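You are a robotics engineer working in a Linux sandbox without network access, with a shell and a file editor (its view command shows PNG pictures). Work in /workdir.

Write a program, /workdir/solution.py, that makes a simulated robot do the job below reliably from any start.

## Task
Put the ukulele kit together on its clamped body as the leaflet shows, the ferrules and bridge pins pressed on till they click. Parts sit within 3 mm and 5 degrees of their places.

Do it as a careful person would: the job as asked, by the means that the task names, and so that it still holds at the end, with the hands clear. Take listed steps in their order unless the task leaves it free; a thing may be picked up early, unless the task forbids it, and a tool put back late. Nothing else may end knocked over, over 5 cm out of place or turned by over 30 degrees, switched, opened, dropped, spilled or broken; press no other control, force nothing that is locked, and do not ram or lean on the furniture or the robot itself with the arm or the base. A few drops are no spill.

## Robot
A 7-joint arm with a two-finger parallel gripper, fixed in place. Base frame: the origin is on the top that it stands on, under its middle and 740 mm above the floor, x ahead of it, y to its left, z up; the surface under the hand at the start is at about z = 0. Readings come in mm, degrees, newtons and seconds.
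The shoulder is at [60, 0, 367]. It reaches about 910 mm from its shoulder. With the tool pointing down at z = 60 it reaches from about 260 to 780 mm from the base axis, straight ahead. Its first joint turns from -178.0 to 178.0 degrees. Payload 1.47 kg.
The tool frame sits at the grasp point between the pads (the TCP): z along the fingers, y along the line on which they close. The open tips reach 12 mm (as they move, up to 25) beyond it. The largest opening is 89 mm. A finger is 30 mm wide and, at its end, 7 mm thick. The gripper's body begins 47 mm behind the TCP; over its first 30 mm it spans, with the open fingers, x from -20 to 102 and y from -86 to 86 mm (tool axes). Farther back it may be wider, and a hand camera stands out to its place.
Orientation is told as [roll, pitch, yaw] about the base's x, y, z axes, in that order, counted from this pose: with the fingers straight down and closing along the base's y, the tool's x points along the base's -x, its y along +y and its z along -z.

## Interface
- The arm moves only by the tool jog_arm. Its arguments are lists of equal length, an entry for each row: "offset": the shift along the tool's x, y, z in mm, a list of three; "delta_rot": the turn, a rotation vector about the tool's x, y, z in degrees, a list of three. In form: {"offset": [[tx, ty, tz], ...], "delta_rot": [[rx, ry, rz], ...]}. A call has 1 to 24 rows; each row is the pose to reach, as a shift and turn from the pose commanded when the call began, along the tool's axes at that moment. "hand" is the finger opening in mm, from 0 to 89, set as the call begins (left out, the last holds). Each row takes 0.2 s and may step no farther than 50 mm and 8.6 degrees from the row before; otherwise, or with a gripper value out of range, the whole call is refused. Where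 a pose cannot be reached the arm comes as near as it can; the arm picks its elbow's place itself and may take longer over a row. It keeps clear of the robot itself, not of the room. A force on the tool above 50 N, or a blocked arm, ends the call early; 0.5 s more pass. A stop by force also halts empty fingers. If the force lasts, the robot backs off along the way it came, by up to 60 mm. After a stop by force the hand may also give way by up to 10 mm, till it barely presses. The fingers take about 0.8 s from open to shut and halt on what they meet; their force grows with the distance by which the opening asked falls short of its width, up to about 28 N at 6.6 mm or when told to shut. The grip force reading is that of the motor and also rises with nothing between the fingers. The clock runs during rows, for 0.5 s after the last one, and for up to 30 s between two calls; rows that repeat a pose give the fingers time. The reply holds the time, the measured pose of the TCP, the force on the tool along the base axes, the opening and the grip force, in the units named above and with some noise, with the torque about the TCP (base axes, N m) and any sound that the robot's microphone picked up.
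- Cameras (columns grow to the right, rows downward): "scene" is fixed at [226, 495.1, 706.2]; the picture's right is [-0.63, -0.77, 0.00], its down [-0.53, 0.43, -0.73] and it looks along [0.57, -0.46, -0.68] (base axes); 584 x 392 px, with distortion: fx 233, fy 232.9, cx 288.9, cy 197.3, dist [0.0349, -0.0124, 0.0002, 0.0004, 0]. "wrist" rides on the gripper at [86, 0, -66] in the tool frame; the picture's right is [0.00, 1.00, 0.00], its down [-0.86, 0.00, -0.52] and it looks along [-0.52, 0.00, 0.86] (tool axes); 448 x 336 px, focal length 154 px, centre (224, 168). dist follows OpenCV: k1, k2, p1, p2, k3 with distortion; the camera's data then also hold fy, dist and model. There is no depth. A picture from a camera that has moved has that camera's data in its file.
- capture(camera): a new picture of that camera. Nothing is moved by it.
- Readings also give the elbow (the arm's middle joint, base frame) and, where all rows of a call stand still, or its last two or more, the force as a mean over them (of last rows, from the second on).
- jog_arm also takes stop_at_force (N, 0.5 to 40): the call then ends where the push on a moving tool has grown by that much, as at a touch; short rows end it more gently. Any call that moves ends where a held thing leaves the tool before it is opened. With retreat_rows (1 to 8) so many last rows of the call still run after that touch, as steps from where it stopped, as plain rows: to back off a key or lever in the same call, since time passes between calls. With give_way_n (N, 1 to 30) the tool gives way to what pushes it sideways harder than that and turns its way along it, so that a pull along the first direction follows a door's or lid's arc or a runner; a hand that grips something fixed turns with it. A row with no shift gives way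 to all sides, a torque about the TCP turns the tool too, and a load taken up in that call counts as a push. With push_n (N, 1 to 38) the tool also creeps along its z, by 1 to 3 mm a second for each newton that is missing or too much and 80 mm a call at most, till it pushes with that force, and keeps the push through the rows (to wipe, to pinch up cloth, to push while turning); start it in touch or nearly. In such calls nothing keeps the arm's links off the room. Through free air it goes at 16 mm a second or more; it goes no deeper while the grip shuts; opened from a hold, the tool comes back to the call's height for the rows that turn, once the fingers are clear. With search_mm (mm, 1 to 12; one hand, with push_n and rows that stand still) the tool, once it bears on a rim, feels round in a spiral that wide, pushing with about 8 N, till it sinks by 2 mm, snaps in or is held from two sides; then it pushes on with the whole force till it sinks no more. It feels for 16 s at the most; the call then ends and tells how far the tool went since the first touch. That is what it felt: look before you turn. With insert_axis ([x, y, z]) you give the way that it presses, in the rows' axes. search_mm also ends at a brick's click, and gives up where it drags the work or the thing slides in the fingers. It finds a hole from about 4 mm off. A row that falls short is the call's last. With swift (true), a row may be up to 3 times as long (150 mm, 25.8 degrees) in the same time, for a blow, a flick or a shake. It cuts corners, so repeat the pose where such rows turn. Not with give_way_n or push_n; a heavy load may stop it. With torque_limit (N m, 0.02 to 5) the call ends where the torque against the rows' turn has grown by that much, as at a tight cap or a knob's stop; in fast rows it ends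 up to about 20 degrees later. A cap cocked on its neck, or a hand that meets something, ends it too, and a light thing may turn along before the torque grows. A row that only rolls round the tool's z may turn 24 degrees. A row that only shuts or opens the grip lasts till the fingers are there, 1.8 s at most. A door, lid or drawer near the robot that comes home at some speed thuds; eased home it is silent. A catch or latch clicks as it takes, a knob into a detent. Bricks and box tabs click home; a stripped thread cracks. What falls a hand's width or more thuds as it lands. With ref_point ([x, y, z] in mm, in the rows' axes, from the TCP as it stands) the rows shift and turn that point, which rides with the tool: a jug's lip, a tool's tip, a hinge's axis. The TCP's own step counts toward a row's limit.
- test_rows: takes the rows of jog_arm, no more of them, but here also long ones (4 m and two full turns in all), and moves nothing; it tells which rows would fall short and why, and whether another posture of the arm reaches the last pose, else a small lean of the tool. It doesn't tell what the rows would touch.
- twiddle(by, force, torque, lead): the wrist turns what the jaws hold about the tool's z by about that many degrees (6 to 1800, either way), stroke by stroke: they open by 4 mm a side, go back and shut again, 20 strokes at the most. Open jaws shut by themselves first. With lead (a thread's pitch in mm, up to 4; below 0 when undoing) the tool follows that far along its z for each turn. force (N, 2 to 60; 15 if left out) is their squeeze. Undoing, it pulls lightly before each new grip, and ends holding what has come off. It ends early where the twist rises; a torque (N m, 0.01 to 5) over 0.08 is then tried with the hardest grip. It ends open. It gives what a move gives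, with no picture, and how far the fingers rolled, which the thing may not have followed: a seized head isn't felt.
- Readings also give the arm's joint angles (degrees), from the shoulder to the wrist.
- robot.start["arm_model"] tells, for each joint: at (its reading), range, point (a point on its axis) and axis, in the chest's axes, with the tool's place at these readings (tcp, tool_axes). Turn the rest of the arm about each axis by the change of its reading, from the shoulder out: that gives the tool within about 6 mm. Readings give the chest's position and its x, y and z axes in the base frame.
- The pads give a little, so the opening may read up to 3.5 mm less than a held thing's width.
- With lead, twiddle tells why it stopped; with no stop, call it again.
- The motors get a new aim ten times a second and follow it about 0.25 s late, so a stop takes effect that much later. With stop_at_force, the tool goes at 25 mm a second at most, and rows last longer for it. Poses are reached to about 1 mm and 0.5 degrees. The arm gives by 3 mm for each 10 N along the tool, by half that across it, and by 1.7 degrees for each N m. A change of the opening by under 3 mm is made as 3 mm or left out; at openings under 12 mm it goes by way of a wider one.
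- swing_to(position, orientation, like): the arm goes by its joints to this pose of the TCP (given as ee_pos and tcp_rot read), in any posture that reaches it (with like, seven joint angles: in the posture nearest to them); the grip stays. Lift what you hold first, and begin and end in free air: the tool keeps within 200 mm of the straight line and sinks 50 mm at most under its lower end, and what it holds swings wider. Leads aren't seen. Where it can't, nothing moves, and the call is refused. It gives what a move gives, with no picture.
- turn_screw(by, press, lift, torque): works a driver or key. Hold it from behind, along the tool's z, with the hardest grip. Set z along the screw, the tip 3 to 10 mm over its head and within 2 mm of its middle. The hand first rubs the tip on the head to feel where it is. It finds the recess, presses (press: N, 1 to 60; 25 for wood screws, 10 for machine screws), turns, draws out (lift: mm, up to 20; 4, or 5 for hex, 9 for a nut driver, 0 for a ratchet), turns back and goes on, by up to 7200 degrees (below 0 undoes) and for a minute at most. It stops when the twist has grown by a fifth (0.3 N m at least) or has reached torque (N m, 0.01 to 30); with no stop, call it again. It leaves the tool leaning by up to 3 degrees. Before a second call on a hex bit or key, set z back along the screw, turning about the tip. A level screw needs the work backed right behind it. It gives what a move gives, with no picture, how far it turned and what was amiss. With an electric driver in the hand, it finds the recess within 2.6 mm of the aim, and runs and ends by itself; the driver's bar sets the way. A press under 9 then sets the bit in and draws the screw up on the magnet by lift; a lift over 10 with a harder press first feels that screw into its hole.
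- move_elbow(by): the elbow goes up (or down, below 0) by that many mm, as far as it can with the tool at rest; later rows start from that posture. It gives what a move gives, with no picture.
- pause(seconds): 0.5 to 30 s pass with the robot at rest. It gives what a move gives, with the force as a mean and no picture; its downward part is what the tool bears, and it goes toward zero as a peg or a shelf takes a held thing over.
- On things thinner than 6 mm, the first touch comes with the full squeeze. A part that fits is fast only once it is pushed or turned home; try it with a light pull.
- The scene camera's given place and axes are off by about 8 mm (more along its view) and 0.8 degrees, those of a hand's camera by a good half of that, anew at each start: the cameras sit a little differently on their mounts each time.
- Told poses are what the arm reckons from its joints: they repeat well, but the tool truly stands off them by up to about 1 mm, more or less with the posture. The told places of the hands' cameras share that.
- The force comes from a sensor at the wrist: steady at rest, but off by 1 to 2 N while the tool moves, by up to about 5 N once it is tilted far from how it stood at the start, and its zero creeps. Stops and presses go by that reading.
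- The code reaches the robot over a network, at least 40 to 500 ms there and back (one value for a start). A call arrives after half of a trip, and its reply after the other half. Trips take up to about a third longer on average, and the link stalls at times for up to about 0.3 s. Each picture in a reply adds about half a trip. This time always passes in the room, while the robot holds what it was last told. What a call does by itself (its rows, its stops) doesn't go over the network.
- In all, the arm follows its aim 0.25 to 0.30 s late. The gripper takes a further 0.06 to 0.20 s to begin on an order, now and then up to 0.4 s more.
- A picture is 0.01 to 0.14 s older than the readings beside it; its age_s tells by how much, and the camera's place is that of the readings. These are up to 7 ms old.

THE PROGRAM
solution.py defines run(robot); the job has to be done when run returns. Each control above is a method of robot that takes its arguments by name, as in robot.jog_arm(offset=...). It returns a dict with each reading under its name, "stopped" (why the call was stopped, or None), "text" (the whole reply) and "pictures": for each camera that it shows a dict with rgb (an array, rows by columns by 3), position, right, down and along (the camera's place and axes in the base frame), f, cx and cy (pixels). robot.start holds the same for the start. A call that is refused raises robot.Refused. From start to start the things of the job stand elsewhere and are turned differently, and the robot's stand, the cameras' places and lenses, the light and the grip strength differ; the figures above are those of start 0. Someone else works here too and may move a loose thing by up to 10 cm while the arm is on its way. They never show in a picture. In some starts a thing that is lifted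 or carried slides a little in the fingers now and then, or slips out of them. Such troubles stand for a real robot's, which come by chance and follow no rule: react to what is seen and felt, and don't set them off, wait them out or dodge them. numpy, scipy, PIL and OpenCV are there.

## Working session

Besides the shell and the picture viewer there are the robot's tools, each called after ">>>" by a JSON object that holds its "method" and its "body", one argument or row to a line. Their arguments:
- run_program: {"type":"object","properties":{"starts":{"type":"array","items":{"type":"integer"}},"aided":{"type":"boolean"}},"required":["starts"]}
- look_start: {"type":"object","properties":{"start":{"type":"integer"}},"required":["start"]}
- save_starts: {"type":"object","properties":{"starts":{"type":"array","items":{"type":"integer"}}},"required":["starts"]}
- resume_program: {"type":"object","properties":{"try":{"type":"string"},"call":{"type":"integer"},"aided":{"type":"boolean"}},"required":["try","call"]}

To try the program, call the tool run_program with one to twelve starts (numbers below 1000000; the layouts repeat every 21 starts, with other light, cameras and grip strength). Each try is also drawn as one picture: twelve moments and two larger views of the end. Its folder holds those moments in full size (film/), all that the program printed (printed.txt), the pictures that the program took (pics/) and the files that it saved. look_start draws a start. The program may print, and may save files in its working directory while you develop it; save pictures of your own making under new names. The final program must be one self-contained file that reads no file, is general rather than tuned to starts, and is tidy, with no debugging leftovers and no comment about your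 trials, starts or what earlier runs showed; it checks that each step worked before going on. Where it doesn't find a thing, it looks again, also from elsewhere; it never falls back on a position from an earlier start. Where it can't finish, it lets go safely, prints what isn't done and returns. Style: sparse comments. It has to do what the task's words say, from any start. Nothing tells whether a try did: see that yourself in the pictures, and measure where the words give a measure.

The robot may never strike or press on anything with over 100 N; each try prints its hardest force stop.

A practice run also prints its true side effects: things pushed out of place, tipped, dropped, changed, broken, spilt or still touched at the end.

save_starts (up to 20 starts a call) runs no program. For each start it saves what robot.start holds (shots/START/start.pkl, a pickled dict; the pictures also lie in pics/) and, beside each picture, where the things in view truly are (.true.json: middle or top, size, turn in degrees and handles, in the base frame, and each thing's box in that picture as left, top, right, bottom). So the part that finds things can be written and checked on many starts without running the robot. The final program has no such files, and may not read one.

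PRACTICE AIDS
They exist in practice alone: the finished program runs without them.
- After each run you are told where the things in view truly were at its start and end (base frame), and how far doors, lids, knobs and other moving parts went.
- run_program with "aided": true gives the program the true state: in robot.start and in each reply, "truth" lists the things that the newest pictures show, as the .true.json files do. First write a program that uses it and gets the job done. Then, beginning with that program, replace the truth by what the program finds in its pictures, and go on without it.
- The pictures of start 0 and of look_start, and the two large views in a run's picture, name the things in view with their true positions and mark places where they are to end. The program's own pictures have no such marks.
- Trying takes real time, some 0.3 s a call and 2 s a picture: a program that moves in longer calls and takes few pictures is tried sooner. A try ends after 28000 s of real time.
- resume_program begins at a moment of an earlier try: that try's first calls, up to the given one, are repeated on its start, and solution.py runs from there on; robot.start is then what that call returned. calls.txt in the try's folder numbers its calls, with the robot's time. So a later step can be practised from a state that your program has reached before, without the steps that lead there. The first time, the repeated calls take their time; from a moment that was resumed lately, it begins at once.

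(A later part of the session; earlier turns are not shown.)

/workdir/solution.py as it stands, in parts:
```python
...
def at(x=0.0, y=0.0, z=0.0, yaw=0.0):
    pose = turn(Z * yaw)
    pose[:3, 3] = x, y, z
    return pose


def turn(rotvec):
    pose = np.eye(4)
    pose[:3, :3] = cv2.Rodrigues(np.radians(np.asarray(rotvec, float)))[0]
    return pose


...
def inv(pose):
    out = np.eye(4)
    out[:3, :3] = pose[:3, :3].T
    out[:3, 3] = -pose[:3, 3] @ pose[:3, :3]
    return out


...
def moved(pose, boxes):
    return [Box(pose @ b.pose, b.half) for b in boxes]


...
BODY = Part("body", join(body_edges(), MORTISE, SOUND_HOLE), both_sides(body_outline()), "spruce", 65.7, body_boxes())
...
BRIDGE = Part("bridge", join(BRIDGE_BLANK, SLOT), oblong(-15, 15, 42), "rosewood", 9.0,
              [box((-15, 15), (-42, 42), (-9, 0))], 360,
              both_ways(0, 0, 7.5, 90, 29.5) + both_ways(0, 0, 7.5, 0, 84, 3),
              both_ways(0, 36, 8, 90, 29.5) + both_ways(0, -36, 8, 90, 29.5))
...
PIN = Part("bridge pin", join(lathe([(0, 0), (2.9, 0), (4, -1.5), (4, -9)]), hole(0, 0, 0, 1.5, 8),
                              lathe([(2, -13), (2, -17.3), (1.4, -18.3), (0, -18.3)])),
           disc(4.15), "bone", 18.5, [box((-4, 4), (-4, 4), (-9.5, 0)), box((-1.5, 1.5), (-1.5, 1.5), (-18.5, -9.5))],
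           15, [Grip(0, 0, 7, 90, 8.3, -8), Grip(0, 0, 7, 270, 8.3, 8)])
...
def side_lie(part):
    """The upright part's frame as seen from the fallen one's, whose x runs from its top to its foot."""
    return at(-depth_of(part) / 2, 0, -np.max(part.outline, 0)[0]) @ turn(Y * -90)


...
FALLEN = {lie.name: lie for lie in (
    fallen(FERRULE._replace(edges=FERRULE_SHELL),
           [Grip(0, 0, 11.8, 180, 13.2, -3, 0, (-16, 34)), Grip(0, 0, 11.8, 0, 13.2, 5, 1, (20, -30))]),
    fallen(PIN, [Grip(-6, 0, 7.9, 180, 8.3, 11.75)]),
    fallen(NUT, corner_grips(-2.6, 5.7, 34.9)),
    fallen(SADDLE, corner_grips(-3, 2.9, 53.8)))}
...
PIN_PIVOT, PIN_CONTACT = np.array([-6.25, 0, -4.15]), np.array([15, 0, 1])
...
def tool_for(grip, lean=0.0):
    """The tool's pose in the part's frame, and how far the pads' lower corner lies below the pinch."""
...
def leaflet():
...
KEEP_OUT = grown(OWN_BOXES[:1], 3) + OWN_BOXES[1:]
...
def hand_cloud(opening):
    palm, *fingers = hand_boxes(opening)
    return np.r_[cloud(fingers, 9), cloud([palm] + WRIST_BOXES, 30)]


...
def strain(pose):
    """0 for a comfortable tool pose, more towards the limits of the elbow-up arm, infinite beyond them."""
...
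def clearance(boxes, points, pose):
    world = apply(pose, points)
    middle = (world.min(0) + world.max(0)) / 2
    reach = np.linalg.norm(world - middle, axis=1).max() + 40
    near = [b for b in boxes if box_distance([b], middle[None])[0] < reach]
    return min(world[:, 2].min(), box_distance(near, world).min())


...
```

View /workdir/v/a.png

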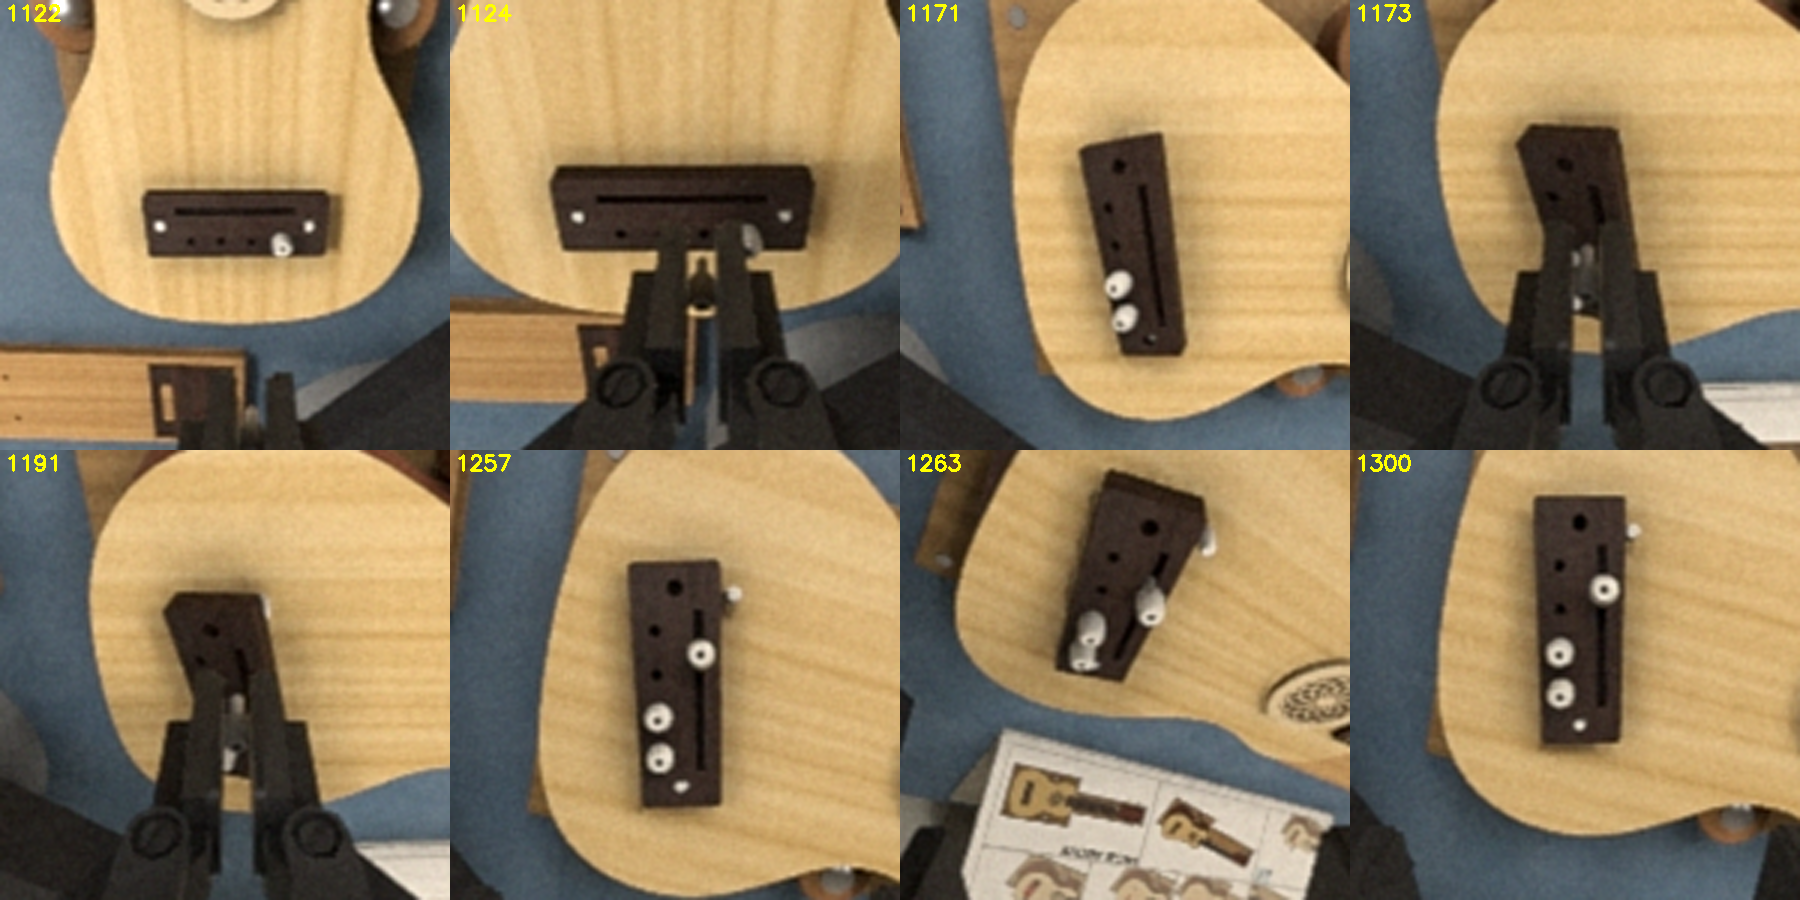

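```bash
cd /workdir && grep -n "def clearance" -A14 src/*.py | cut -d- -f2- | cut -c1-150; grep -n "def hand_cloud" -A22 src/*.py | cut -c1-170; grep -n "def box_distance" -A12 src/*.py| cut -c1-170; grep -n "def strain" -A16 src/*.py| cut -c1-170; grep -n "def ramp" -A4 src/*.py; grep -n "BRIDGE\b\|^PIN\|PIN_HOLES\|^SADDLE" src/p2_kit.py | cut -c1-170
```

```text
src/p4_arm.py:62:def clearance(boxes, points, pose):
63-    world = apply(pose, points)
64-    middle = (world.min(0) + world.max(0)) / 2
65-    reach = np.linalg.norm(world - middle, axis=1).max() + 40
66-    near = [b for b in boxes if box_distance([b], middle[None])[0] < reach]
67-    return min(world[:, 2].min(), box_distance(near, world).min())
68-
69-
70-def straight(a, b, step=40.0):
71-    change = inv(a) @ b
72-    shift, rotvec = change[:3, 3], rotvec_of(change)
73-    count = int(max(np.linalg.norm(shift) / step, np.linalg.norm(rotvec) / 8)) + 1
74-    return [a @ twist(np.r_[shift, rotvec] * k / count) for k in range(1, count + 1)]
75-
76-
src/p4_arm.py:24:def hand_cloud(opening):
src/p4_arm.py-25-    palm, *fingers = hand_boxes(opening)
src/p4_arm.py-26-    return np.r_[cloud(fingers, 9), cloud([palm] + WRIST_BOXES, 30)]
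src/p4_arm.py-27-
src/p4_arm.py-28-
src/p4_arm.py-29-def polar(pose, near=180.0):
src/p4_arm.py-30-    """Bearing, radius, height, yaw counted from the bearing, and lean of a tool pose."""
src/p4_arm.py-31-    dx, dy, _ = pose[:3, 3] - SHOULDER
src/p4_arm.py-32-    bearing, yaw = np.degrees(np.arctan2(dy, dx)), yaw_of(pose @ DOWN)
src/p4_arm.py-33-    lean = rotvec_of(at(yaw=-yaw) @ pose @ DOWN)
src/p4_arm.py-34-    return np.array([bearing, np.hypot(dx, dy), pose[2, 3], near + wrap(yaw - bearing - near), *lean[:2]])
src/p4_arm.py-35-
src/p4_arm.py-36-
src/p4_arm.py-37-def unpolar(p):
src/p4_arm.py-38-    return at(*SHOULDER[:2], 0, p[0]) @ at(p[1], 0, p[2], p[3]) @ turn([p[4], p[5], 0]) @ DOWN
src/p4_arm.py-39-
src/p4_arm.py-40-
src/p4_arm.py-41-def strain(pose):
src/p4_arm.py-42-    """0 for a comfortable tool pose, more towards the limits of the elbow-up arm, infinite beyond them."""
src/p4_arm.py-43-    x, y, z = pose[:3, 3] - 247 * pose[:3, 2] - SHOULDER
src/p4_arm.py-44-    radius = math.hypot(x, y)
src/p4_arm.py-45-    stretch = math.hypot(radius - 76, z)
src/p4_arm.py-46-    if stretch > 637 or radius < 168 or stretch < 140:
src/p1_base.py:137:def box_distance(boxes, points):
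src/p1_base.py-138-    """Signed distance from each point to the nearest box."""
src/p1_base.py-139-    nearest = np.full(len(points), np.inf)
src/p1_base.py-140-    for b in boxes:
src/p1_base.py-141-        out = np.abs((points - b.pose[:3, 3]) @ b.pose[:3, :3]) - b.half
src/p1_base.py-142-        nearest = np.minimum(nearest, np.linalg.norm(np.maximum(out, 0), axis=1) + np.minimum(out.max(1), 0))
src/p1_base.py-143-    return nearest
src/p1_base.py-144-
src/p1_base.py-145-
src/p1_base.py-146-def hidden_by(boxes, eye, points):
src/p1_base.py-147-    hidden = np.zeros(len(points), bool)
src/p1_base.py-148-    for b in boxes:
src/p1_base.py-149-        start = apply(inv(b.pose), eye)
src/p4_arm.py:41:def strain(pose):
src/p4_arm.py-42-    """0 for a comfortable tool pose, more towards the limits of the elbow-up arm, infinite beyond them."""
src/p4_arm.py-43-    x, y, z = pose[:3, 3] - 247 * pose[:3, 2] - SHOULDER
src/p4_arm.py-44-    radius = math.hypot(x, y)
src/p4_arm.py-45-    stretch = math.hypot(radius - 76, z)
src/p4_arm.py-46-    if stretch > 637 or radius < 168 or stretch < 140:
src/p4_arm.py-47-        return np.inf
src/p4_arm.py-48-    upper = math.atan2(z, radius - 76) + math.acos(min((298 ** 2 + stretch ** 2 - 351 ** 2) / (596 * stretch), 1))
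src/p4_arm.py-49-    forearm = math.atan2(z - 298 * math.sin(upper), radius - 76 - 298 * math.cos(upper)) - math.radians(12.7)
src/p4_arm.py-50-    # Seen along the tool, the elbow should lie towards the base, or else the wrist flips over.
src/p4_arm.py-51-    reach = 342 * math.cos(forearm) + 76
src/p4_arm.py-52-    bend = np.array([x * reach / radius, y * reach / radius, 342 * math.sin(forearm)]) @ pose[:3, :2]
src/p4_arm.py-53-    across = unit(np.array([-y, x, 0]) @ pose[:3, :2])
src/p4_arm.py-54-    outward = across[::-1] * (-1, 1)
src/p4_arm.py-55-    inward = bend @ outward
src/p4_arm.py-56-    roll = bend + max(40 - inward, 0) * outward
src/p4_arm.py-57-    last_joint = abs(math.degrees(math.atan2(roll[1], roll[0])))
src/p1_base.py:113:def ramp(value, low, high):
src/p1_base.py-114-    return np.clip((value - low) / (high - low), 0, 1)
src/p1_base.py-115-
src/p1_base.py-116-
src/p1_base.py-117-Box = namedtuple("Box", "pose half")
193:PIN_HOLES = [(7.0, y) for y in (21, 7, -7, -21)]
196:                    *(hole(x, y, 0, 2.2, 10) for x, y in PIN_HOLES))
197:BRIDGE = Part("bridge", join(BRIDGE_BLANK, SLOT), oblong(-15, 15, 42), "rosewood", 9.0,
211:SADDLE = Part("saddle", slab(1.5, 26.9, 12), oblong(-1.5, 1.5, 26.9), "bone", 12.0,
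219:PIN = Part("bridge pin", join(lathe([(0, 0), (2.9, 0), (4, -1.5), (4, -9)]), hole(0, 0, 0, 1.5, 8),
280:PIN_PIVOT, PIN_CONTACT = np.array([-6.25, 0, -4.15]), np.array([15, 0, 1])
303:    overturned(BRIDGE, BRIDGE_BLANK, [Grip(0, 36 * end, 8, 90 * end, 29.5, -10, 0, (-28, 78)) for end in (1, -1)]),
```

```bash
cd /workdir && cat src/p5_job.py
```

```text
# ---------------------------------------------------------------- the bench

# Behind the jig stand the leaflet, leaning back, a mug and the wall.
LEAFLET_ROOM = [box((-440, 178), (0, 200), (-20, 300), at(0, 175, -66) @ turn(X * -27))]
BACKDROP = [box((370, 520), (280, 430), (-66, 34)), box((-1000, 1000), (430, 600), (-66, 1200))]
SURVEY_SPOTS = [(270, 40), (-120, -50), (-400, -30), (80, -170), (-280, -210), (-560, -90), (420, -120), (0, 130)]


class Bench:
    """Knows where things are, and looks for them."""

    def __init__(self, robot):
        self.robot = robot
        self.arm = Arm(robot)
        self.where = {}
        self.stock = {}
        self.trail = defaultdict(list)
        self.hunches = defaultdict(list)
        self.blanks = []
        self.lifted = set()
        self.fixtures = KEEP_OUT
        self.load = []

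    @property
    def body(self):
        return self.pose_of("body")

    def thing(self, name):
        """The part as it lies, and its pose."""
        if name in self.stock:
            part, slot = self.stock[name]
            return part, self.pose_of(HOLDER.name) @ slot
        return self.where[name]

    def pose_of(self, name):
        return self.thing(name)[1]

    def forget(self, name, place):
        self.where.pop(name, None)
        self.stock.pop(name, None)
        self.trail[name].append(place)

    def known(self, without=None):
        return [name for name in [*self.where, *(self.stock if HOLDER.name in self.where else ())] if name != without]

    def boxes_of(self, name):
        part, pose = self.thing(name)
        return moved(pose, part.boxes)

    def centre_of(self, name):
        part, pose = self.thing(name)
        return apply(pose, middle_of(part))

    def solids(self, without=None):
        return [b for name in self.known(without) for b in self.boxes_of(name)]

    def obstacles(self, without=None):
        unmeasured = "body" in self.where and LEAFLET.name not in self.where
        return self.solids(without) + self.fixtures + (moved(self.body, LEAFLET_ROOM) if unmeasured else [])

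    def points(self):
        hand = hand_cloud(self.arm.width)
        return np.r_[hand, cloud(self.load)] if self.load else hand

    def travel(self, goal):
        self.arm.travel(goal, self.obstacles(), self.points())

    def lookalikes(self, name):
        others = [other for other in self.known(name) if self.thing(other)[0].tone in ("bone", "brass")]
        return [b for other in others for b in self.boxes_of(other)]

    def screened(self, views, name, margin=0.0):
        """The views, told what may hide the named thing."""
        halos = grown(self.lookalikes(name), margin) if margin else []
        for view in views:
            load = moved(view.tool, grown(self.load, 2)) if view.hand else []
            view.blockers = view.hand + load + self.solids(name) + halos + OWN_BOXES
        return views

    def visit(self, options, room=10.0):
        """Goes to the cheapest of the (cost, tool pose) options that is clear and within reach."""
        here, boxes, points = self.arm.here(), self.obstacles(), self.points()
        ranked = sorted(((cost + strain(pose) + abs(polar(pose)[3] - here[3]) / 200, k)
                         for k, (cost, pose) in enumerate(options)))
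        feasible = (options[k][1] for cost, k in ranked if cost < np.inf)
        clear = (pose for pose in feasible if clearance(boxes, points, pose) > room)
        poses = []
        for pose in itertools.islice(clear, 12):
            poses.append(pose)
            if self.try_travel(pose):
                return True
        if poses:
            self.arm.unwind()
        return any(self.try_travel(pose) for pose in poses)

    def try_travel(self, goal):
        with contextlib.suppress(Unreachable):
            if self.arm.can_follow(self.arm.route(goal, self.obstacles(), self.points())):
                self.travel(goal)
                return True
        return False

    def overlook(self, target, distance, earlier=(), pitch=12):
        """A picture of the target from about that far, and from another side than the earlier ones."""
        options, mount = [], self.arm.mount
        screens = OWN_BOXES + (moved(self.body, BODY.boxes) if "body" in self.where else [])
        around = target + 6 * Z + np.pad(disc(distance / 8, 6), ((0, 0), (0, 1)))
        for yaw, lean in itertools.product(range(0, 360, 20), (25, 12, 0, -15, -30)):
            tool = at(yaw=yaw) @ turn(Y * lean) @ DOWN
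            tool[:3, 3] = target - apply(tool @ mount, distance * unit(np.array([0, -0.25, 1])))
            eye = apply(tool, mount[:3, 3])
            alike = sum(np.exp(-np.sum((eye - view.pose[:3, 3]) ** 2) / (0.6 * distance) ** 2) for view in earlier)
            options.append((abs(lean - pitch) / 15 + 6 * hidden_by(screens, eye, around).mean() + 4 * alike, tool))
        return [self.arm.look()] if self.visit(options, min(25, distance / 12)) else []

    def look_round(self, target, distance, count):
        views = []
        for _ in range(count):
            views += self.overlook(target, distance, views)
        return views

    def find_body(self):
        views = [View(self.robot.start["pictures"]["scene"])]
        for spot in ((330, 0), (300, -350), (300, 350), None):
            for _, pose in candidates(BODY, views, at(350, 0, BODY.lies_at), (500, 850), cell=3, count=3, margin=12):
                fit = refine(BODY.edges, views, pose, (10, 10, 5, 0.5, 0.5, 5))
                if fit.share > 0.7 and fit.count > 100:
                    self.note_body(at(*fit.pose[:2, 3], BODY.lies_at, yaw_of(fit.pose)))
                    return
            if spot:
                views = (self.overlook(np.array([*spot, 0.0]), 480)
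                         or [View(self.robot.capture(camera="scene")["pictures"]["scene"])])
        raise Trouble("the ukulele's body was not found")

    def note_body(self, pose):
        self.where["body"] = BODY, pose
        self.fixtures = KEEP_OUT + moved(pose, JIG + BACKDROP)

    def calibrate(self):
        """Measures how the hand camera sits on its mount, from views of the body all round."""
        middle = polar(self.body @ at(40, 0, 125) @ DOWN)
        middle[1] = np.clip(middle[1], 250, 620)
        rolls = [(50, 0), (115, 25), (180, 0), (180, -25), (245, 25), (310, 0)]
        views = []
        for roll, pitch in rolls[::1 if self.arm.here()[3] < 180 else -1]:
            options = [(k, at(z=rise) @ unpolar([*middle[:3], roll + aside, 0, pitch * share]))
                       for k, (share, rise, aside) in enumerate(itertools.product((1, 0.5), (0, 40), (0, -20, 20)))]
            if self.visit(options, 15):
                views.append(self.arm.look())
        if len(views) < 3:
            raise Trouble("the body could not be seen from enough sides")
        rough = self.body
        for view in self.screened(views, "body"):
            _, guess = candidates(BODY, [view], self.body, (200, 140), count=1)[0]
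            fit = refine(BODY.edges, [view], guess, (8, 8, 5, 0.5, 0.5, 3), WIDE)
            if fit.share > 0.7:
                rough = at(*fit.pose[:2, 3], BODY.lies_at, yaw_of(fit.pose))
                break
        fit = refine(BODY.edges, views, rough, (8, 8, 0.6, 0.15, 0.15, 3), (12, 10) + WIDE, calibrate=True)
        if fit.share < 0.7:
            raise Trouble("the hand camera could not be calibrated")
        self.note_body(levelled(fit.pose))
        self.arm.correction = fit.correction
        note("calibrated", fit.share, delta(np.eye(4), fit.correction), fit.pose[:3, 3], yaw_of(fit.pose))  #DEV

    def find_leaflet(self):
        """Measures where the leaflet stands, since what is dropped may roll up to its foot."""
        views = self.look_round(apply(self.body, (-130, 190, -65)), 330, 2)
        frame = self.body @ at(-130, 215, -BODY.lies_at)
        for _, pose in candidates(LEAFLET, views, frame, (380, 110), cell=4, count=3, margin=20) if views else ():
            facing = at(0, 15, 0, 180 * (pose[:3, 1] @ frame[:3, 1] < 0)) @ at(y=-15)
            fit = refine(LEAFLET.edges, self.screened(views, LEAFLET.name), pose @ facing,
                         (15, 15, 0.5, 0.3, 0.1, 5), (12,) + WIDE)
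            note("leaflet", fit.share, fit.count, delta(self.body, fit.pose)); keep("leaflet", views, body=self.body)  #DEV
            if fit.share > 0.8 and fit.count > 60 and gap(fit.pose, frame)[1] < 20:
                self.where[LEAFLET.name] = LEAFLET, fit.pose
                return

    def fit_large(self, part, views, guess, reaches):
        """(lie, fit) of a large part. Once it has been lifted, it may lie face down or rolled aside."""
        overturns, middle = part.name in self.lifted & FACE_DOWN.keys() and part is not ON_EDGE, middle_of(part)
        fits = [(lie, measure(lie, views, guess, reaches, middle))
                for lie in [part] + ([FACE_DOWN[part.name]] if overturns else [])]
        if part is NECK and part.name in self.lifted:
            guesses = [guess @ at(z=-10) @ turn(X * roll) @ at(z=10) for roll in (-45, 45)]
            rolled = [refine(part.edges, views, pose, ROLLED, (8,) + WIDE, middle) for pose in guesses]
            fits += [(part, fit) for fit in rolled if fit.share > 0.62 and tilt_of(fit.pose) < 65]
        return max(fits, key=lambda option: option[1].count * (option[1].share - 0.5 - self.afloat(*option) / 8))

    def afloat(self, lie, fit):
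        """By how much more than the fit's doubt the part would hover above what is under it."""
        return max(clearance(self.obstacles(lie.name), cloud(lie.boxes), fit.pose) - 2, 0)

    def leads(self, part, views, centre, half, height):
        """(merit, pose) for the places in that region of the views where the large part seems to lie."""
        middle, found, stray = middle_of(part), [], part.name in self.lifted
        frame, count = at(*centre[:2], height, yaw_of(self.body)), 10 if stray and length_of(part) < 100 else 4
        look = part._replace(tone="carving") if part is ROSETTE and height > BODY.lies_at else part
        rough = candidates(look, self.screened(views, part.name), frame, half, count=count)
        for score, pose in rough + ([carving_lead(views, frame, half)] if stray and part is ROSETTE else []):
            seeing = [v for v in views if v.sees(apply(pose, part.edges["point"])).mean() > 0.4]
            seeing = sorted(seeing, key=lambda v: -np.linalg.norm(v.pose[:3, 3] - pose[:3, 3]))
            if score < 0.2 or not seeing or box_distance(KEEP_OUT, apply(pose, [middle]))[0] < 0:
                continue
            guesses = [pose @ at(*middle, flip) @ at(*(slide * X - middle))
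                       for flip in (0, 180) for slide in ((0, -4, 4) if part is FRETBOARD else (0,))]
            fit = max((self.fit_large(part, seeing[-1 - stray:], guess, (5, 4) + FINE)[1]
                       for guess in guesses), key=lambda other: other.share)
            if fit.share > (0.45 if stray else 0.6):
                spin = carving_angle(seeing[-1], fit.pose) if part is ROSETTE else 0
                found.append((score + fit.share, fit.pose @ at(yaw=spin)))
        return found

    def spot(self, part, views, centre, half, heights):
        """Looks for a large part in that region of the views. Notes where it is, or a hunch if in doubt."""
        found = [lead for height in heights for lead in self.leads(part, views, centre, half, height)]
        merit, pose = max(found, key=lambda lead: lead[0], default=(0, None))
        note("spot", part.name, merit and (round(merit, 2), pose[:3, 3], round(yaw_of(pose)), round(tilt_of(pose))))  #DEV
        if merit > 1.3:
            self.where[part.name] = part, pose
        elif found:
            self.hunches[part.name].append((merit, pose))
        return merit > 1.3

    def follow_hunch(self, part):
        """Takes a closer look at the latest hunch, unless it has had one."""
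        places = [apply(pose, middle_of(part)) for _, pose in self.hunches[part.name]]
        fresh = len(distinct(places, 60)) > len(distinct(places[:-1], 60))
        return fresh and self.look_near(part, places[-1], part.lies_at)

    def survey(self, parts):
        """Looks over the table, from more places while something is missing."""
        views, centre = [], apply(self.body, (-80, 0, 0))
        for count, (x, y) in enumerate(SURVEY_SPOTS):
            views += self.overlook(apply(self.body, (x, y, -65)), 360)
            if count >= 2:
                parts = [part for part in parts if not self.spot(part, views, centre, (640, 400), [part.lies_at])
                         and not self.follow_hunch(part)]
                if not parts:
                    return True
        return False

    def look_near(self, part, centre, height):
        """Looks for a large part round the centre, at that height or on the bare table."""
        distance, views = 230 + length_of(part) / 5, []
        for further, heights in ((0, [height]), (0, {height, depth_of(part)}), (90, {height, depth_of(part)})):
            views += self.overlook(centre, distance + further, views)
            if views and self.spot(part, views, centre, (140 + further,) * 2, heights):
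                return True
        return False

    def find_large(self, part):
        """Looks for a large part of the kit where it was last, and then all over."""
        name = part.name
        self.hunches[name] = []
        if name in self.where and self.look_near(part, self.centre_of(name), self.pose_of(name)[2, 3]):
            return
        if self.survey([part]) and self.look_near(part, self.centre_of(name), part.lies_at):
            return
        hunches = [(merit - 0.15 * self.blanks_at(apply(pose, middle_of(part)), 40), pose)
                   for merit, pose in self.hunches[name]]
        merit, pose = max(hunches, key=lambda hunch: hunch[0], default=(0, None))
        if merit < 0.9:
            raise Missing(f"the {name} was not found")
        self.where[name] = part, pose

    def blanks_at(self, place, within):
        return sum(np.linalg.norm(place - blank) < within for blank in self.blanks)

    def sightings(self, name, part, views, centre, half):
        """Free places where something small of the part's tone lies, the clearest and nearest first."""
        boxes, found, levels = self.obstacles(name), [], {0: []}
        ledges = [b for b in boxes if min(b.half[:2]) > 14 and b.pose[2, 2] > 0.99 and top_of(b) < 78]
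        for b in sorted(ledges, key=top_of):
            levels.setdefault(top_of(b) if top_of(b) > max(levels) + 2.5 else max(levels), []).append(b)
        self.screened(views, name, 2)
        for level, height in itertools.product(levels, (4,) if part is FERRULE else (4, min(14, depth_of(part) - 1))):
            score = specks(part.tone, views, at(*centre[:2], level + height), (half, half)) - (height > 4) * 0.05
            rows, columns = np.nonzero((score > 0.1) & (score == cv2.dilate(score, np.ones((7, 7)))))
            places = np.c_[centre[0] - half + 2 * columns, centre[1] - half + 2 * rows, level + 4 + 0 * rows]
            borne = box_distance(levels[level], places - 5 * Z) < 1 if level else True
            borne &= np.linalg.norm(places - self.body[:3, 3], axis=1) > 24
            possible = borne & (box_distance(boxes + grown(self.lookalikes(name), 1.5), places) > 1.2)
            merit = score[rows, columns] - np.linalg.norm(places[:, :2] - centre[:2], axis=1) / 2000
            found += zip(merit[possible], places[possible])
        return distinct([place for _, place in sorted(found, key=lambda f: -f[0])], 6)

    def ways_to_lie(self, part, views, place):
        """Yields (lie, rough pose) for each way that the small part can lie at the place."""
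        for slot in IN_HOLDER[part.name] if HOLDER.name in self.where else ():
            pose = self.pose_of(HOLDER.name) @ slot
            if np.hypot(*(pose[:2, 3] - place[:2])) < 6 + length_of(part) / 2:
                yield part, pose
        for lie in [part] + [lies[part.name] for lies in (FALLEN, UPSIDE_DOWN) if part.name in lies]:
            middle, frame = lie.boxes[0].pose[:3, 3] * (1, 1, 0), at(*place[:2], place[2] - 4 + depth_of(lie))
            if length_of(part) > 30:
                lower = at(z=-depth_of(lie) / 2)
                start = inv(lower) @ candidates(lie, views, lower @ frame, (40, 40), 1, 1, 5)[0][1]
                yield from ((lie, start @ at(*middle, yaw) @ at(*-middle)) for yaw in (0, -6, 6))
            else:
                yield from ((lie, frame @ at(yaw=yaw) @ at(*-middle)) for yaw in range(0, lie.symmetry, 20))

    def make_out(self, name, part, views, place):
        """Fits the small part at the place: (merit, (lie, pose)) of the best way for it to lie."""
        best, others = (0, None), self.lookalikes(name)
        for _ in range(2):
            start = place
            for lie, guess in self.ways_to_lie(part, views, start):
                middle = lie.boxes[0].pose[:3, 3]
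                fit = refine(lie.edges, views, guess, LEVEL, (4,) + FINE, middle * (1, 1, 0))
                centre = apply(fit.pose, middle)
                contrasts = np.array([view.contrast(lie.edges, fit.pose, lie.tone) for view in views])
                if (contrasts > 0.18).sum() > 1 and box_distance(others, centre[None])[0] > 2:
                    merit = (fit.share + fit.close + np.nanmean(contrasts)) / 3 - 0.04 * self.blanks_at(centre, 12)
                    if DEV.get("verbose"): note("      ", lie is part, lie is UPSIDE_DOWN.get(part.name), round(yaw_of(fit.pose)), round(merit, 2), round(fit.share, 2), round(fit.close, 2), contrasts)  #DEV
                    if merit > best[0]:
                        best, place = (merit, (lie, levelled(fit.pose))), np.r_[centre[:2], place[2]]
            if not 0.4 < best[0] < 0.72 or np.linalg.norm(place - start) < 1.5:
                break
        note("make out", place, best[0], best[1] and (best[1][0] is part, best[1][0] is UPSIDE_DOWN.get(part.name), best[1][1][:3, 3], round(yaw_of(best[1][1]))), truth_near(place)); keep("small" + part.name, views, place=start, truth=truth_near(place))  #DEV
        return best

    def regions(self, name):
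        """Yields the (centre, distance) to look from for a stray part: along its trail first, and then all over."""
        trail = distinct([place * (1, 1, 0) for place in self.trail[name][::-1]], 120)[:2]
        spots = [apply(self.body, (x, y, -65)) for x, y in SURVEY_SPOTS]
        spots.sort(key=lambda spot: np.linalg.norm(spot - trail[0]))
        yield from itertools.product(trail, (220, 300))
        if DEV.get("short"): return  #DEV
        yield from itertools.product(spots, (300,))

    def small_finds(self, name, part):
        """Yields (merit, (lie, pose)) for each likely place in turn, and None between the regions."""
        tried, last = [], self.trail[name][-1]
        for centre, distance in itertools.chain([(last, 0)] * int(last[2] < 21), self.regions(name)):
            views = self.look_round(centre, distance, 2) if distance else []
            places = self.sightings(name, part, views, centre, 0.8 * distance) if views else [last * (1, 1, 0) + 4 * Z]
            note("sightings", centre, np.array(places[:5]).round().tolist()); keep("wide" + name, views, centre=centre, boxes=[tuple(b) for b in self.obstacles(name)], where={k: (v[0].name, v[1]) for k, v in self.where.items()}, stock={k: (v[0].name, v[1]) for k, v in self.stock.items()})  #DEV
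            for place in places[:5]:
                if all(np.linalg.norm(place - other) > 14 for other in tried):
                    tried.append(place)
                    views = self.look_round(place, 140, 3)
                    for near in self.sightings(name, part, views, place, 24)[:3] if views else ():
                        yield self.make_out(name, part, views, near)
            yield None

    def large_finds(self, name, part):
        """The same for a large part, which may lie on anything and lean on it."""
        tried, middle = [], middle_of(part)
        for centre, distance in self.regions(name):
            views = self.look_round(centre, distance + 10 + length_of(part) / 5, 2)
            keep("large" + name, views, centre=centre)  #DEV
            leads = [(merit - np.linalg.norm(apply(pose, middle)[:2] - centre[:2]) / 800, lie, pose)
                     for lie in [part, *STRAY_LIES.get(name, ())] for level in (0, 11, 67) if views
                     for merit, pose in self.leads(lie, views, centre, (0.7 * distance,) * 2, level + depth_of(lie))]
            for merit, lie, pose in sorted(leads, key=lambda lead: -lead[0])[:4]:
                place = apply(pose, middle)
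                if all(lie is not other or np.linalg.norm(place - before) > 12 for other, before in tried):
                    tried.append((lie, place))
                    views = self.screened(self.look_round(place, 120 + length_of(part) / 4, 2), name)
                    if views:
                        lie, fit = self.fit_large(lie, views, pose, (6, 4) + FINE)
                        note("face", round(merit, 2), lie is part, lie is ON_EDGE, fit.share, fit.count, fit.pose[:3, 3], round(yaw_of(fit.pose)), tilt_of(fit.pose)); keep("face" + part.name, views, pose=fit.pose)  #DEV
                        if lie is ROSETTE:
                            fit = fit._replace(pose=fit.pose @ at(yaw=carving_angle(views[-1], fit.pose)))
                        shown = min(1, 2 * fit.count / len(lie.edges))
                        doubt = 0.05 + 0.04 * self.blanks_at(place, 40) + self.afloat(lie, fit) / 30
                        yield fit.share * shown * (1.2 if lie is NECK_DOWN else 1) - doubt, (lie, fit.pose)
            yield None

    def find_stray(self, name, part):
        """Searches for a part that has left its place, and is content with less the longer it takes."""
        if name in self.where:
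            self.forget(name, self.centre_of(name))
        best, wanted = (0.5, None), 0.68
        for find in (self.small_finds if part.name in FALLEN else self.large_finds)(name, part):
            best = max(best, find or best, key=lambda option: option[0])
            if best[1] and best[0] > wanted:
                break
            wanted -= 0.05 * (find is None)
        if best[1] is None:
            raise Missing(f"the {name} was not found")
        self.where[name] = best[1]
```

```bash
cd /workdir && sed -n 188,232p src/p2_kit.py | cut -c1-170; sed -n 255,312p src/p2_kit.py | cut -c1-170; sed -n 1,28p src/p4_arm.py; sed -n 56,61p src/p4_arm.py
```

```text
BOARD_BLANK = join(path(BOARD_CORNERS), BOARD_HOLES)
FRETBOARD = Part("fretboard", join(BOARD_BLANK, FRETS), BOARD_CORNERS, "rosewood", 16.6,
                 [box((-104, 104), (-21, 21), (-4.5, 0))], 360, both_ways(-8.6, 0, 5.1, 0, 40),
                 both_ways(-55, 0, 5.1, 0, 37.5) + both_ways(55, 0, 5.1, 0, 42.5))

PIN_HOLES = [(7.0, y) for y in (21, 7, -7, -21)]
SLOT = path(oblong(-9.35, -5.6, 27.5)[::-1], step=2.5, beyond=DARKER, rim=True)
BRIDGE_BLANK = join(path(oblong(-15, 15, 42)), hole(0, 34, 0, 2.77), hole(0, -34, 0, 2.77),
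                    *(hole(x, y, 0, 2.2, 10) for x, y in PIN_HOLES))
BRIDGE = Part("bridge", join(BRIDGE_BLANK, SLOT), oblong(-15, 15, 42), "rosewood", 9.0,
              [box((-15, 15), (-42, 42), (-9, 0))], 360,
              both_ways(0, 0, 7.5, 90, 29.5) + both_ways(0, 0, 7.5, 0, 84, 3),
              both_ways(0, 36, 8, 90, 29.5) + both_ways(0, -36, 8, 90, 29.5))

ROSETTE = Part("rosette", join(ring(0, 0, 0, 26.85, 60), ring(0, 0, -5, 26.85, 60, face=-Z)), disc(27), "maple",
               11.6, [box((-25, 25), (-10, 10), (-11.6, 0), at(yaw=yaw)) for yaw in range(0, 180, 45)],
               30, both_ways(0, 0, 5.2, 0, 53.8))
ROSETTE_BACK = join(ring(0, 0, 0, 21.1, 50, rim=True), ring(0, 0, -6.6, 26.85, 60, rim=True),
                    ring(0, 0, -11.6, 26.85, 60, face=-Z))

NUT = Part("nut", slab(2.95, 17.45, 10.2), oblong(-2.95, 2.95, 17.45), "bone", 10.2,
           [box((-3, 3), (-17.5, 17.5), (-10.2, 0))], 180, both_ways(0, 0, 5.2, 90, 5.9),
           both_ways(0, 12, 6, 90, 5.9) + both_ways(0, 0, 6, 0, 34.9))
SADDLE = Part("saddle", slab(1.5, 26.9, 12), oblong(-1.5, 1.5, 26.9), "bone", 12.0,
              [box((-1.5, 1.5), (-27, 27), (-12, 0))], 180,
              [Grip(0, 0, 6.3, 0, 53.8, -7), Grip(0, 0, 6.3, 180, 53.8, 7), *both_ways(0, 0, 6.3, 0, 53.8, 2)],
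              both_ways(0, 0, 7, 90, 3) + both_ways(0, 23, 6, 90, 3))
FERRULE_SHELL = join(lathe([(0, 0), (5.3, 0), (5.95, -1.2), (5.95, -7.5)], 20),
                     lathe([(6.8, -8), (6.8, -9), (0, -9)], 20))
FERRULE = Part("ferrule", join(FERRULE_SHELL, hole(0, 0, 0, 3, 16)), disc(6.3), "brass", 9.0,
               [box((-6.2, 6.2), (-6.2, 6.2), (-9, 0))], 15, [Grip(0, 0, 6.8, yaw, 13.2) for yaw in ALL_ROUND])
PIN = Part("bridge pin", join(lathe([(0, 0), (2.9, 0), (4, -1.5), (4, -9)]), hole(0, 0, 0, 1.5, 8),
                              lathe([(2, -13), (2, -17.3), (1.4, -18.3), (0, -18.3)])),
           disc(4.15), "bone", 18.5, [box((-4, 4), (-4, 4), (-9.5, 0)), box((-1.5, 1.5), (-1.5, 1.5), (-18.5, -9.5))],
           15, [Grip(0, 0, 7, 90, 8.3, -8), Grip(0, 0, 7, 270, 8.3, 8)])

INSET = path(oblong(46, 108, 36), 3.3, beyond=LIGHTER)
HOLDER = Part("parts holder", join(path(oblong(-114, 114, 42)), INSET), oblong(-114, 114, 42), "beech", 13.0,
              [box((-114, 114), (-42, 42), (-13, 0)), box((46, 108), (-36, 36), (0, 3.3))])
IN_HOLDER = {"ferrule": [at(x, y, 9.1) for x in (-18, 18) for y in (20, -20)],
             "bridge pin": [at(x, y, 10.3) for x in (-58, -94) for y in (20, -20)],
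             "nut": [at(58, 0, 10.2)], "saddle": [at(96, 0, 12)]}
SHEET = at(z=2) @ turn(X * 60.3)
LEAFLET = Part("leaflet", placed(SHEET, path([(-210, 200), (-210, 0), (210, 0), (210, 200)], step=8, beyond=DARKER)),
               [(-210, 0), (210, 0), (210, 30), (-210, 30)], "bone", 0, [box((-211, 211), (-2, 303), (-150, 0), SHEET)])
def fallen(part, grips):
    thickness, width = np.ptp(part.outline, axis=0)
    height, boxes = depth_of(part), moved(side_lie(part), part.boxes)
    spare = both_ways(boxes[0].pose[0, 3], 0, thickness - 0.4, 0, width)
    if thickness > 4:
        spare += both_ways(0, 0, thickness - 0.4, 90, height, 1)
    if abs(width - height) < 4:
        spare += [Grip(0, 0, thickness - 0.4, yaw, (width + height) / 2, 0, 4) for yaw in ALL_ROUND if yaw % 90]
    outline = oblong(-height / 2, height / 2, width / 2)
    is_slab = part.symmetry == 180
    model = slab(height / 2, width / 2, thickness) if is_slab else placed(side_lie(part), part.edges)
    return Part(part.name, model, outline, part.tone, thickness, boxes, 180 if is_slab else 360, grips, spare)


def corner_grips(x, depth, width):
    return [Grip(x, 0, depth, 0, width, 15, cost, (lean,)) for cost, lean in ((-8, 52), (-5, 46), (-2, 40))]


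FALLEN = {lie.name: lie for lie in (
    fallen(FERRULE._replace(edges=FERRULE_SHELL),
           [Grip(0, 0, 11.8, 180, 13.2, -3, 0, (-16, 34)), Grip(0, 0, 11.8, 0, 13.2, 5, 1, (20, -30))]),
    fallen(PIN, [Grip(-6, 0, 7.9, 180, 8.3, 11.75)]),
    fallen(NUT, corner_grips(-2.6, 5.7, 34.9)),
    fallen(SADDLE, corner_grips(-3, 2.9, 53.8)))}
# A fallen pin swings upright about this point between the pads, while its shank bears on the body's side.
PIN_PIVOT, PIN_CONTACT = np.array([-6.25, 0, -4.15]), np.array([15, 0, 1])


def inverted(part, grips):
    over = at(z=-depth_of(part)) @ turn(X * 180)
    return part._replace(edges=placed(over, part.edges), boxes=moved(over, part.boxes), grips=grips,
                         spare=[grips[0]._replace(aside=0, leans=None)])


FERRULE_BACK = join(FERRULE_SHELL, ring(0, 0, -9, 3, 16, inward=True, face=-Z, beyond=DARKER, rim=True))
UPSIDE_DOWN = {lie.name: lie for lie in (
    inverted(FERRULE._replace(edges=FERRULE_BACK), [Grip(0, 0, 8.3, 0, 13.2, -6, 0, (-28, 38))]),
    inverted(PIN, [Grip(0, 0, 16, 0, 8.3, 8, 0, (0, 40))]))}


def overturned(part, underside, grips):
    spare = [grip._replace(depth=grips[0].depth) for grip in (*part.grips, *part.spare)]
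    return part._replace(edges=underside, grips=grips, spare=spare)


# These are taken by one end, swung past the upright and let go, so that they tip over onto their other face.
FACE_DOWN = {lie.name: lie for lie in (
    overturned(FRETBOARD, BOARD_BLANK, [Grip(98, 0, 4.6, 0, 44.6, -11, 0, (-22, 80))]),
    overturned(BRIDGE, BRIDGE_BLANK, [Grip(0, 36 * end, 8, 90 * end, 29.5, -10, 0, (-28, 78)) for end in (1, -1)]),
    overturned(ROSETTE._replace(symmetry=15), ROSETTE_BACK, [Grip(0, 0, 11, 0, 53.8, -11, 0, (-33, 65))]))}


# The bridge can also land on a long edge. It is tipped over in the same way.
ON_EDGE = Part("bridge", block(4.5, 42, 30, 2.5), oblong(-4.5, 4.5, 42), "rosewood", 30,
               [box((-4.5, 4.5), (-42, 42), (-30, 0))], 180, [Grip(0, 0, 14, 0, 84, 0, 0, (-12, 35))],
               [Grip(0, y, 14, 90, 9) for y in (0, 30, -30)])



# ---------------------------------------------------------------- moving

SHOULDER = np.array([60.0, 0.0, 367.0])
OWN_BOXES = [box((-140, 137), (-130, 221), (80, 100)), box((-100, 100), (-100, 100), (0, 80)),
             box((10, 110), (-50, 50), (100, 430)), box((-135, -65), (135, 205), (100, 1200))]
KEEP_OUT = grown(OWN_BOXES[:1], 3) + OWN_BOXES[1:]
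WRIST_BOXES = [box((-34, 34), (-54, 54), (-160, -77)), box((-57, -34), (-20, 20), (-125, -88)),
               box((-15, 15), (-15, 15), (-27, 1), at(86.4, 0, -66.3) @ turn(Y * -31)),
               box((34, 85), (-6, 6), (-115, -80)), box((-42, 42), (-42, 42), (-280, -160))]


def cloud(boxes, step=14.0):
    """Points on the boxes' surfaces."""
    out = []
    for b in boxes:
        axes = [np.linspace(-1, 1, int(min(2 * h / step, 12)) + 2) for h in b.half]
        grid = np.stack(np.meshgrid(*axes), -1).reshape(-1, 3)
        out.append(apply(b.pose, grid[np.abs(grid).max(1) == 1] * b.half))
    return np.concatenate(out)


@functools.cache
def hand_cloud(opening):
    palm, *fingers = hand_boxes(opening)
    return np.r_[cloud(fingers, 9), cloud([palm] + WRIST_BOXES, 30)]


    roll = bend + max(40 - inward, 0) * outward
    last_joint = abs(math.degrees(math.atan2(roll[1], roll[0])))
    loads = [(stretch - 610) / 27, (205 - radius) / 37, (85 - inward) / 130]
    return np.inf if max(loads) > 1 else 3 * sum(max(load, 0) for load in loads) + 6 * ramp(last_joint, 135, 180) ** 1.5
```

```bash
cd /workdir && cat > t18.py <<'E'
import numpy as np, solution as S
from solution import *
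np.set_printoptions(linewidth=200, precision=1, suppress=True)
steps={s.name:s for s in leaflet()}
for bx,by,yaw in [(331,-161,135),(303,-93,-135),(280,48,-90),(348,-280,180),(280,148,-90),(280,-401,-90)]:
    body=at(bx,by,BODY.lies_at,yaw)
    bridge=body@steps['bridge'].seat
    print('body',bx,by,yaw)
    for k in (1,2,3,4):
        boxes=moved(body,BODY.boxes)+moved(bridge,BRIDGE.boxes)+KEEP_OUT
        for j in range(1,k): boxes+=moved(bridge@steps[f'bridge pin {j}'].seat,PIN.boxes)
        seat=bridge@steps[f'bridge pin {k}'].seat
        lie=FALLEN['bridge pin']; grip=lie.grips[0]
        for lean in (0,):
            tool,over=tool_for(grip,lean)
            held=inv(tool)
            pivot=held@at(*PIN_PIVOT)
            held=pivot@turn(Y*90)@at(*-PIN_PIVOT)@side_lie(PIN)
            hand=hand_cloud(8.3+8)
            row=[]
            for y in range(0,360,15):
                t=at(z=3)@seat@inv(held@at(yaw=y))
                t0=seat@inv(held@at(yaw=y))
                row.append((strain(t),clearance(boxes,hand,t),clearance(boxes,hand,t0)))
            row=np.array(row)
            if k==2 or k==4:
                print(k,'strain',row[:,0]); print('  clear',row[:,1])
print(held.round(2))
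E
python3 t18.py; grep -n "def hand_boxes" -A12 src/*.py | cut -c1-170; grep -n "def tool_for" -A12 src/*.py | cut -c1-170
```

```text
body 331 -161 135
2 strain [inf inf inf inf inf inf inf inf inf inf inf inf inf inf inf inf inf inf inf inf inf inf  0.  0.]
  clear [-0.5 -2.3  0.1 -1.6 -2.7  0.9  4.1  0.9 -2.7 -1.6  0.1 -2.3 -0.5 -2.5  0.5  1.8  3.2  5.4  5.6  5.4  3.2  1.8  0.5 -2.5]
4 strain [ 0.  0.  0.  0.  0. inf inf inf inf inf inf inf inf inf inf inf inf  0.  0.  0.  0.  0.  0.  0.]
  clear [-0.5 -2.3  0.1 -1.6 -2.7 -3.   4.1 -3.  -2.7 -1.6  0.1 -2.3 -0.5 -2.5  0.5  1.8  3.2  5.4  5.6  5.4  3.2  1.8  0.5 -2.5]
body 303 -93 -135
2 strain [0.  0.  0.  0.  0.  0.  0.  0.  0.  0.  0.  0.  0.  0.  0.  0.  0.8 2.8 5.6 3.5 1.2 0.  0.  0. ]
  clear [-0.5 -2.3  0.1 -1.6 -2.7  0.9  4.2  0.9 -2.7 -1.6  0.1 -2.3 -0.5 -2.5  0.5  1.8  3.2  5.4  5.6  5.4  3.2  1.8  0.5 -2.5]
4 strain [ 0.  0.  0.  0.  0.  0.  0.  0.  0.  0.  0.  0.  0. inf inf inf inf inf inf inf inf inf inf inf]
  clear [-0.5 -2.3  0.1 -1.6 -2.7 -3.   4.2 -3.  -2.7 -1.6  0.1 -2.3 -0.5 -2.5  0.5  1.8  3.2  5.4  5.6  5.4  3.2  1.8  0.5 -2.5]
body 280 48 -90
2 strain [0.  0.  0.  0.  0.  0.  0.  0.  0.  0.  0.  0.  0.  0.  0.  0.  0.  0.9 2.9 5.7 3.4 1.1 0.  0. ]
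  clear [-0.5 -2.3  0.1 -1.6 -2.7  0.9  4.1  0.9 -2.7 -1.6  0.1 -2.3 -0.5 -2.5  0.5  1.8  3.2  5.4  5.6  5.4  3.2  1.8  0.5 -2.5]
4 strain [inf inf inf inf  0.  0.  0.  0.  0.  0.  0.  0. inf inf inf inf inf inf inf inf inf inf inf inf]
  clear [-0.5 -2.3  0.1 -1.6 -2.7 -3.   4.1 -3.  -2.7 -1.6  0.1 -2.3 -0.5 -2.5  0.5  1.8  3.2  5.4  5.6  5.4  3.2  1.8  0.5 -2.5]
body 348 -280 180
2 strain [0.  0.  0.  0.  0.  0.  0.  0.  0.  0.  0.  0.  0.  0.  1.2 3.4 5.8 3.  0.9 0.  0.  0.  0.  0. ]
  clear [-0.5 -2.3  0.1 -1.6 -2.7  0.9  4.2  0.9 -2.7 -1.6  0.1 -2.3 -0.5 -2.5  0.5  1.8  3.2  5.4  5.6  5.4  3.2  1.8  0.5 -2.5]
4 strain [0.  0.  0.  0.  0.  0.  0.  0.  0.  0.  0.  0.  0.  0.1 1.5 3.8 5.2 2.5 0.6 0.  0.  0.  0.  0. ]
  clear [-0.5 -2.3  0.1 -1.6 -2.7 -3.   4.2 -3.  -2.7 -1.6  0.1 -2.3 -0.5 -2.5  0.5  1.8  3.2  5.4  5.6  5.4  3.2  1.8  0.5 -2.5]
body 280 148 -90
2 strain [0.  0.  0.  0.  0.  0.  0.  0.  0.  0.  0.  0.  0.  0.  0.  0.3 2.1 4.7 4.3 1.8 0.2 0.  0.  0. ]
  clear [-0.5 -2.3  0.1 -1.6 -2.7  0.9  4.1  0.9 -2.7 -1.6  0.1 -2.3 -0.5 -2.5  0.5  1.8  3.2  5.4  5.6  5.4  3.2  1.8  0.5 -2.5]
4 strain [inf inf inf inf inf inf inf inf inf inf inf inf inf inf inf inf inf inf inf inf inf inf inf inf]
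  clear [-0.5 -2.3  0.1 -1.6 -2.7 -3.   4.1 -3.  -2.7 -1.6  0.1 -2.3 -0.5 -2.5  0.5  1.8  3.2  5.4  5.6  5.4  3.2  1.8  0.5 -2.5]
body 280 -401 -90
2 strain [1.9 0.3 0.  0.  0.  0.  0.  0.  0.  0.  0.  0.  0.  0.  0.  0.  0.  0.  0.  0.  0.5 2.2 4.8 4.3]
  clear [-0.5 -2.3  0.1 -1.6 -2.7  0.9  4.1  0.9 -2.7 -1.6  0.1 -2.3 -0.5 -2.5  0.5  1.8  3.2  5.4  5.6  5.4  3.2  1.8  0.5 -2.5]
4 strain [2.3 0.5 0.  0.  0.  0.  0.  0.  0.  0.  0.  0.  0.  0.  0.  0.  0.  0.  0.  0.  0.2 1.9 4.3 4.8]
  clear [-0.5 -2.3  0.1 -1.6 -2.7 -3.   4.1 -3.  -2.7 -1.6  0.1 -2.3 -0.5 -2.5  0.5  1.8  3.2  5.4  5.6  5.4  3.2  1.8  0.5 -2.5]
[[ -1.    0.   -0.  -11.5]
 [  0.    1.    0.   -0. ]
 [  0.   -0.   -1.   18.5]
 [  0.    0.    0.    1. ]]
src/p1_base.py:167:def hand_boxes(opening):
src/p1_base.py-168-    tip, half = tip_depth(opening), opening / 2
src/p1_base.py-169-    boxes = [box((-21, 21), (-52, 52), (-77, -47))]
src/p1_base.py-170-    for side in (1, -1):
src/p1_base.py-171-        boxes += [box((-15, 15), (side * half, side * (half + 7)), (tip - 22, tip)),
src/p1_base.py-172-                  box((-15, 15), (side * half, side * (half + 14)), (tip - 40, tip - 22)),
src/p1_base.py-173-                  box((-15, 15), (side * half, side * (half + 27)), (tip - 50, tip - 40)),
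src/p1_base.py-174-                  box((-13, 13), (side * half, side * (half + 38)), (tip - 80, tip - 50))]
src/p1_base.py-175-    return boxes
src/p1_base.py-176-
src/p2_kit.py:347:def tool_for(grip, lean=0.0):
src/p2_kit.py-348-    """The tool's pose in the part's frame, and how far the pads' lower corner lies below the pinch."""
src/p2_kit.py-349-    tool = at(yaw=grip.yaw + 180) @ turn(Y * lean) @ DOWN
src/p2_kit.py-350-    tip = tip_depth(grip.width)
src/p2_kit.py-351-    along = -grip.aside if grip.aside else -np.clip(0.8 * lean, -10, 10)
src/p2_kit.py-352-    tool[:3, 3] = np.array([grip.x, grip.y, 0]) - apply(tool, (along, 0, tip))
src/p2_kit.py-353-    overhang = -apply(tool, [(15, 0, tip), (-15, 0, tip)])[:, 2].min()
src/p2_kit.py-354-    return at(z=overhang - grip.depth) @ tool, overhang
src/p2_kit.py-355-
src/p2_kit.py-356-
```

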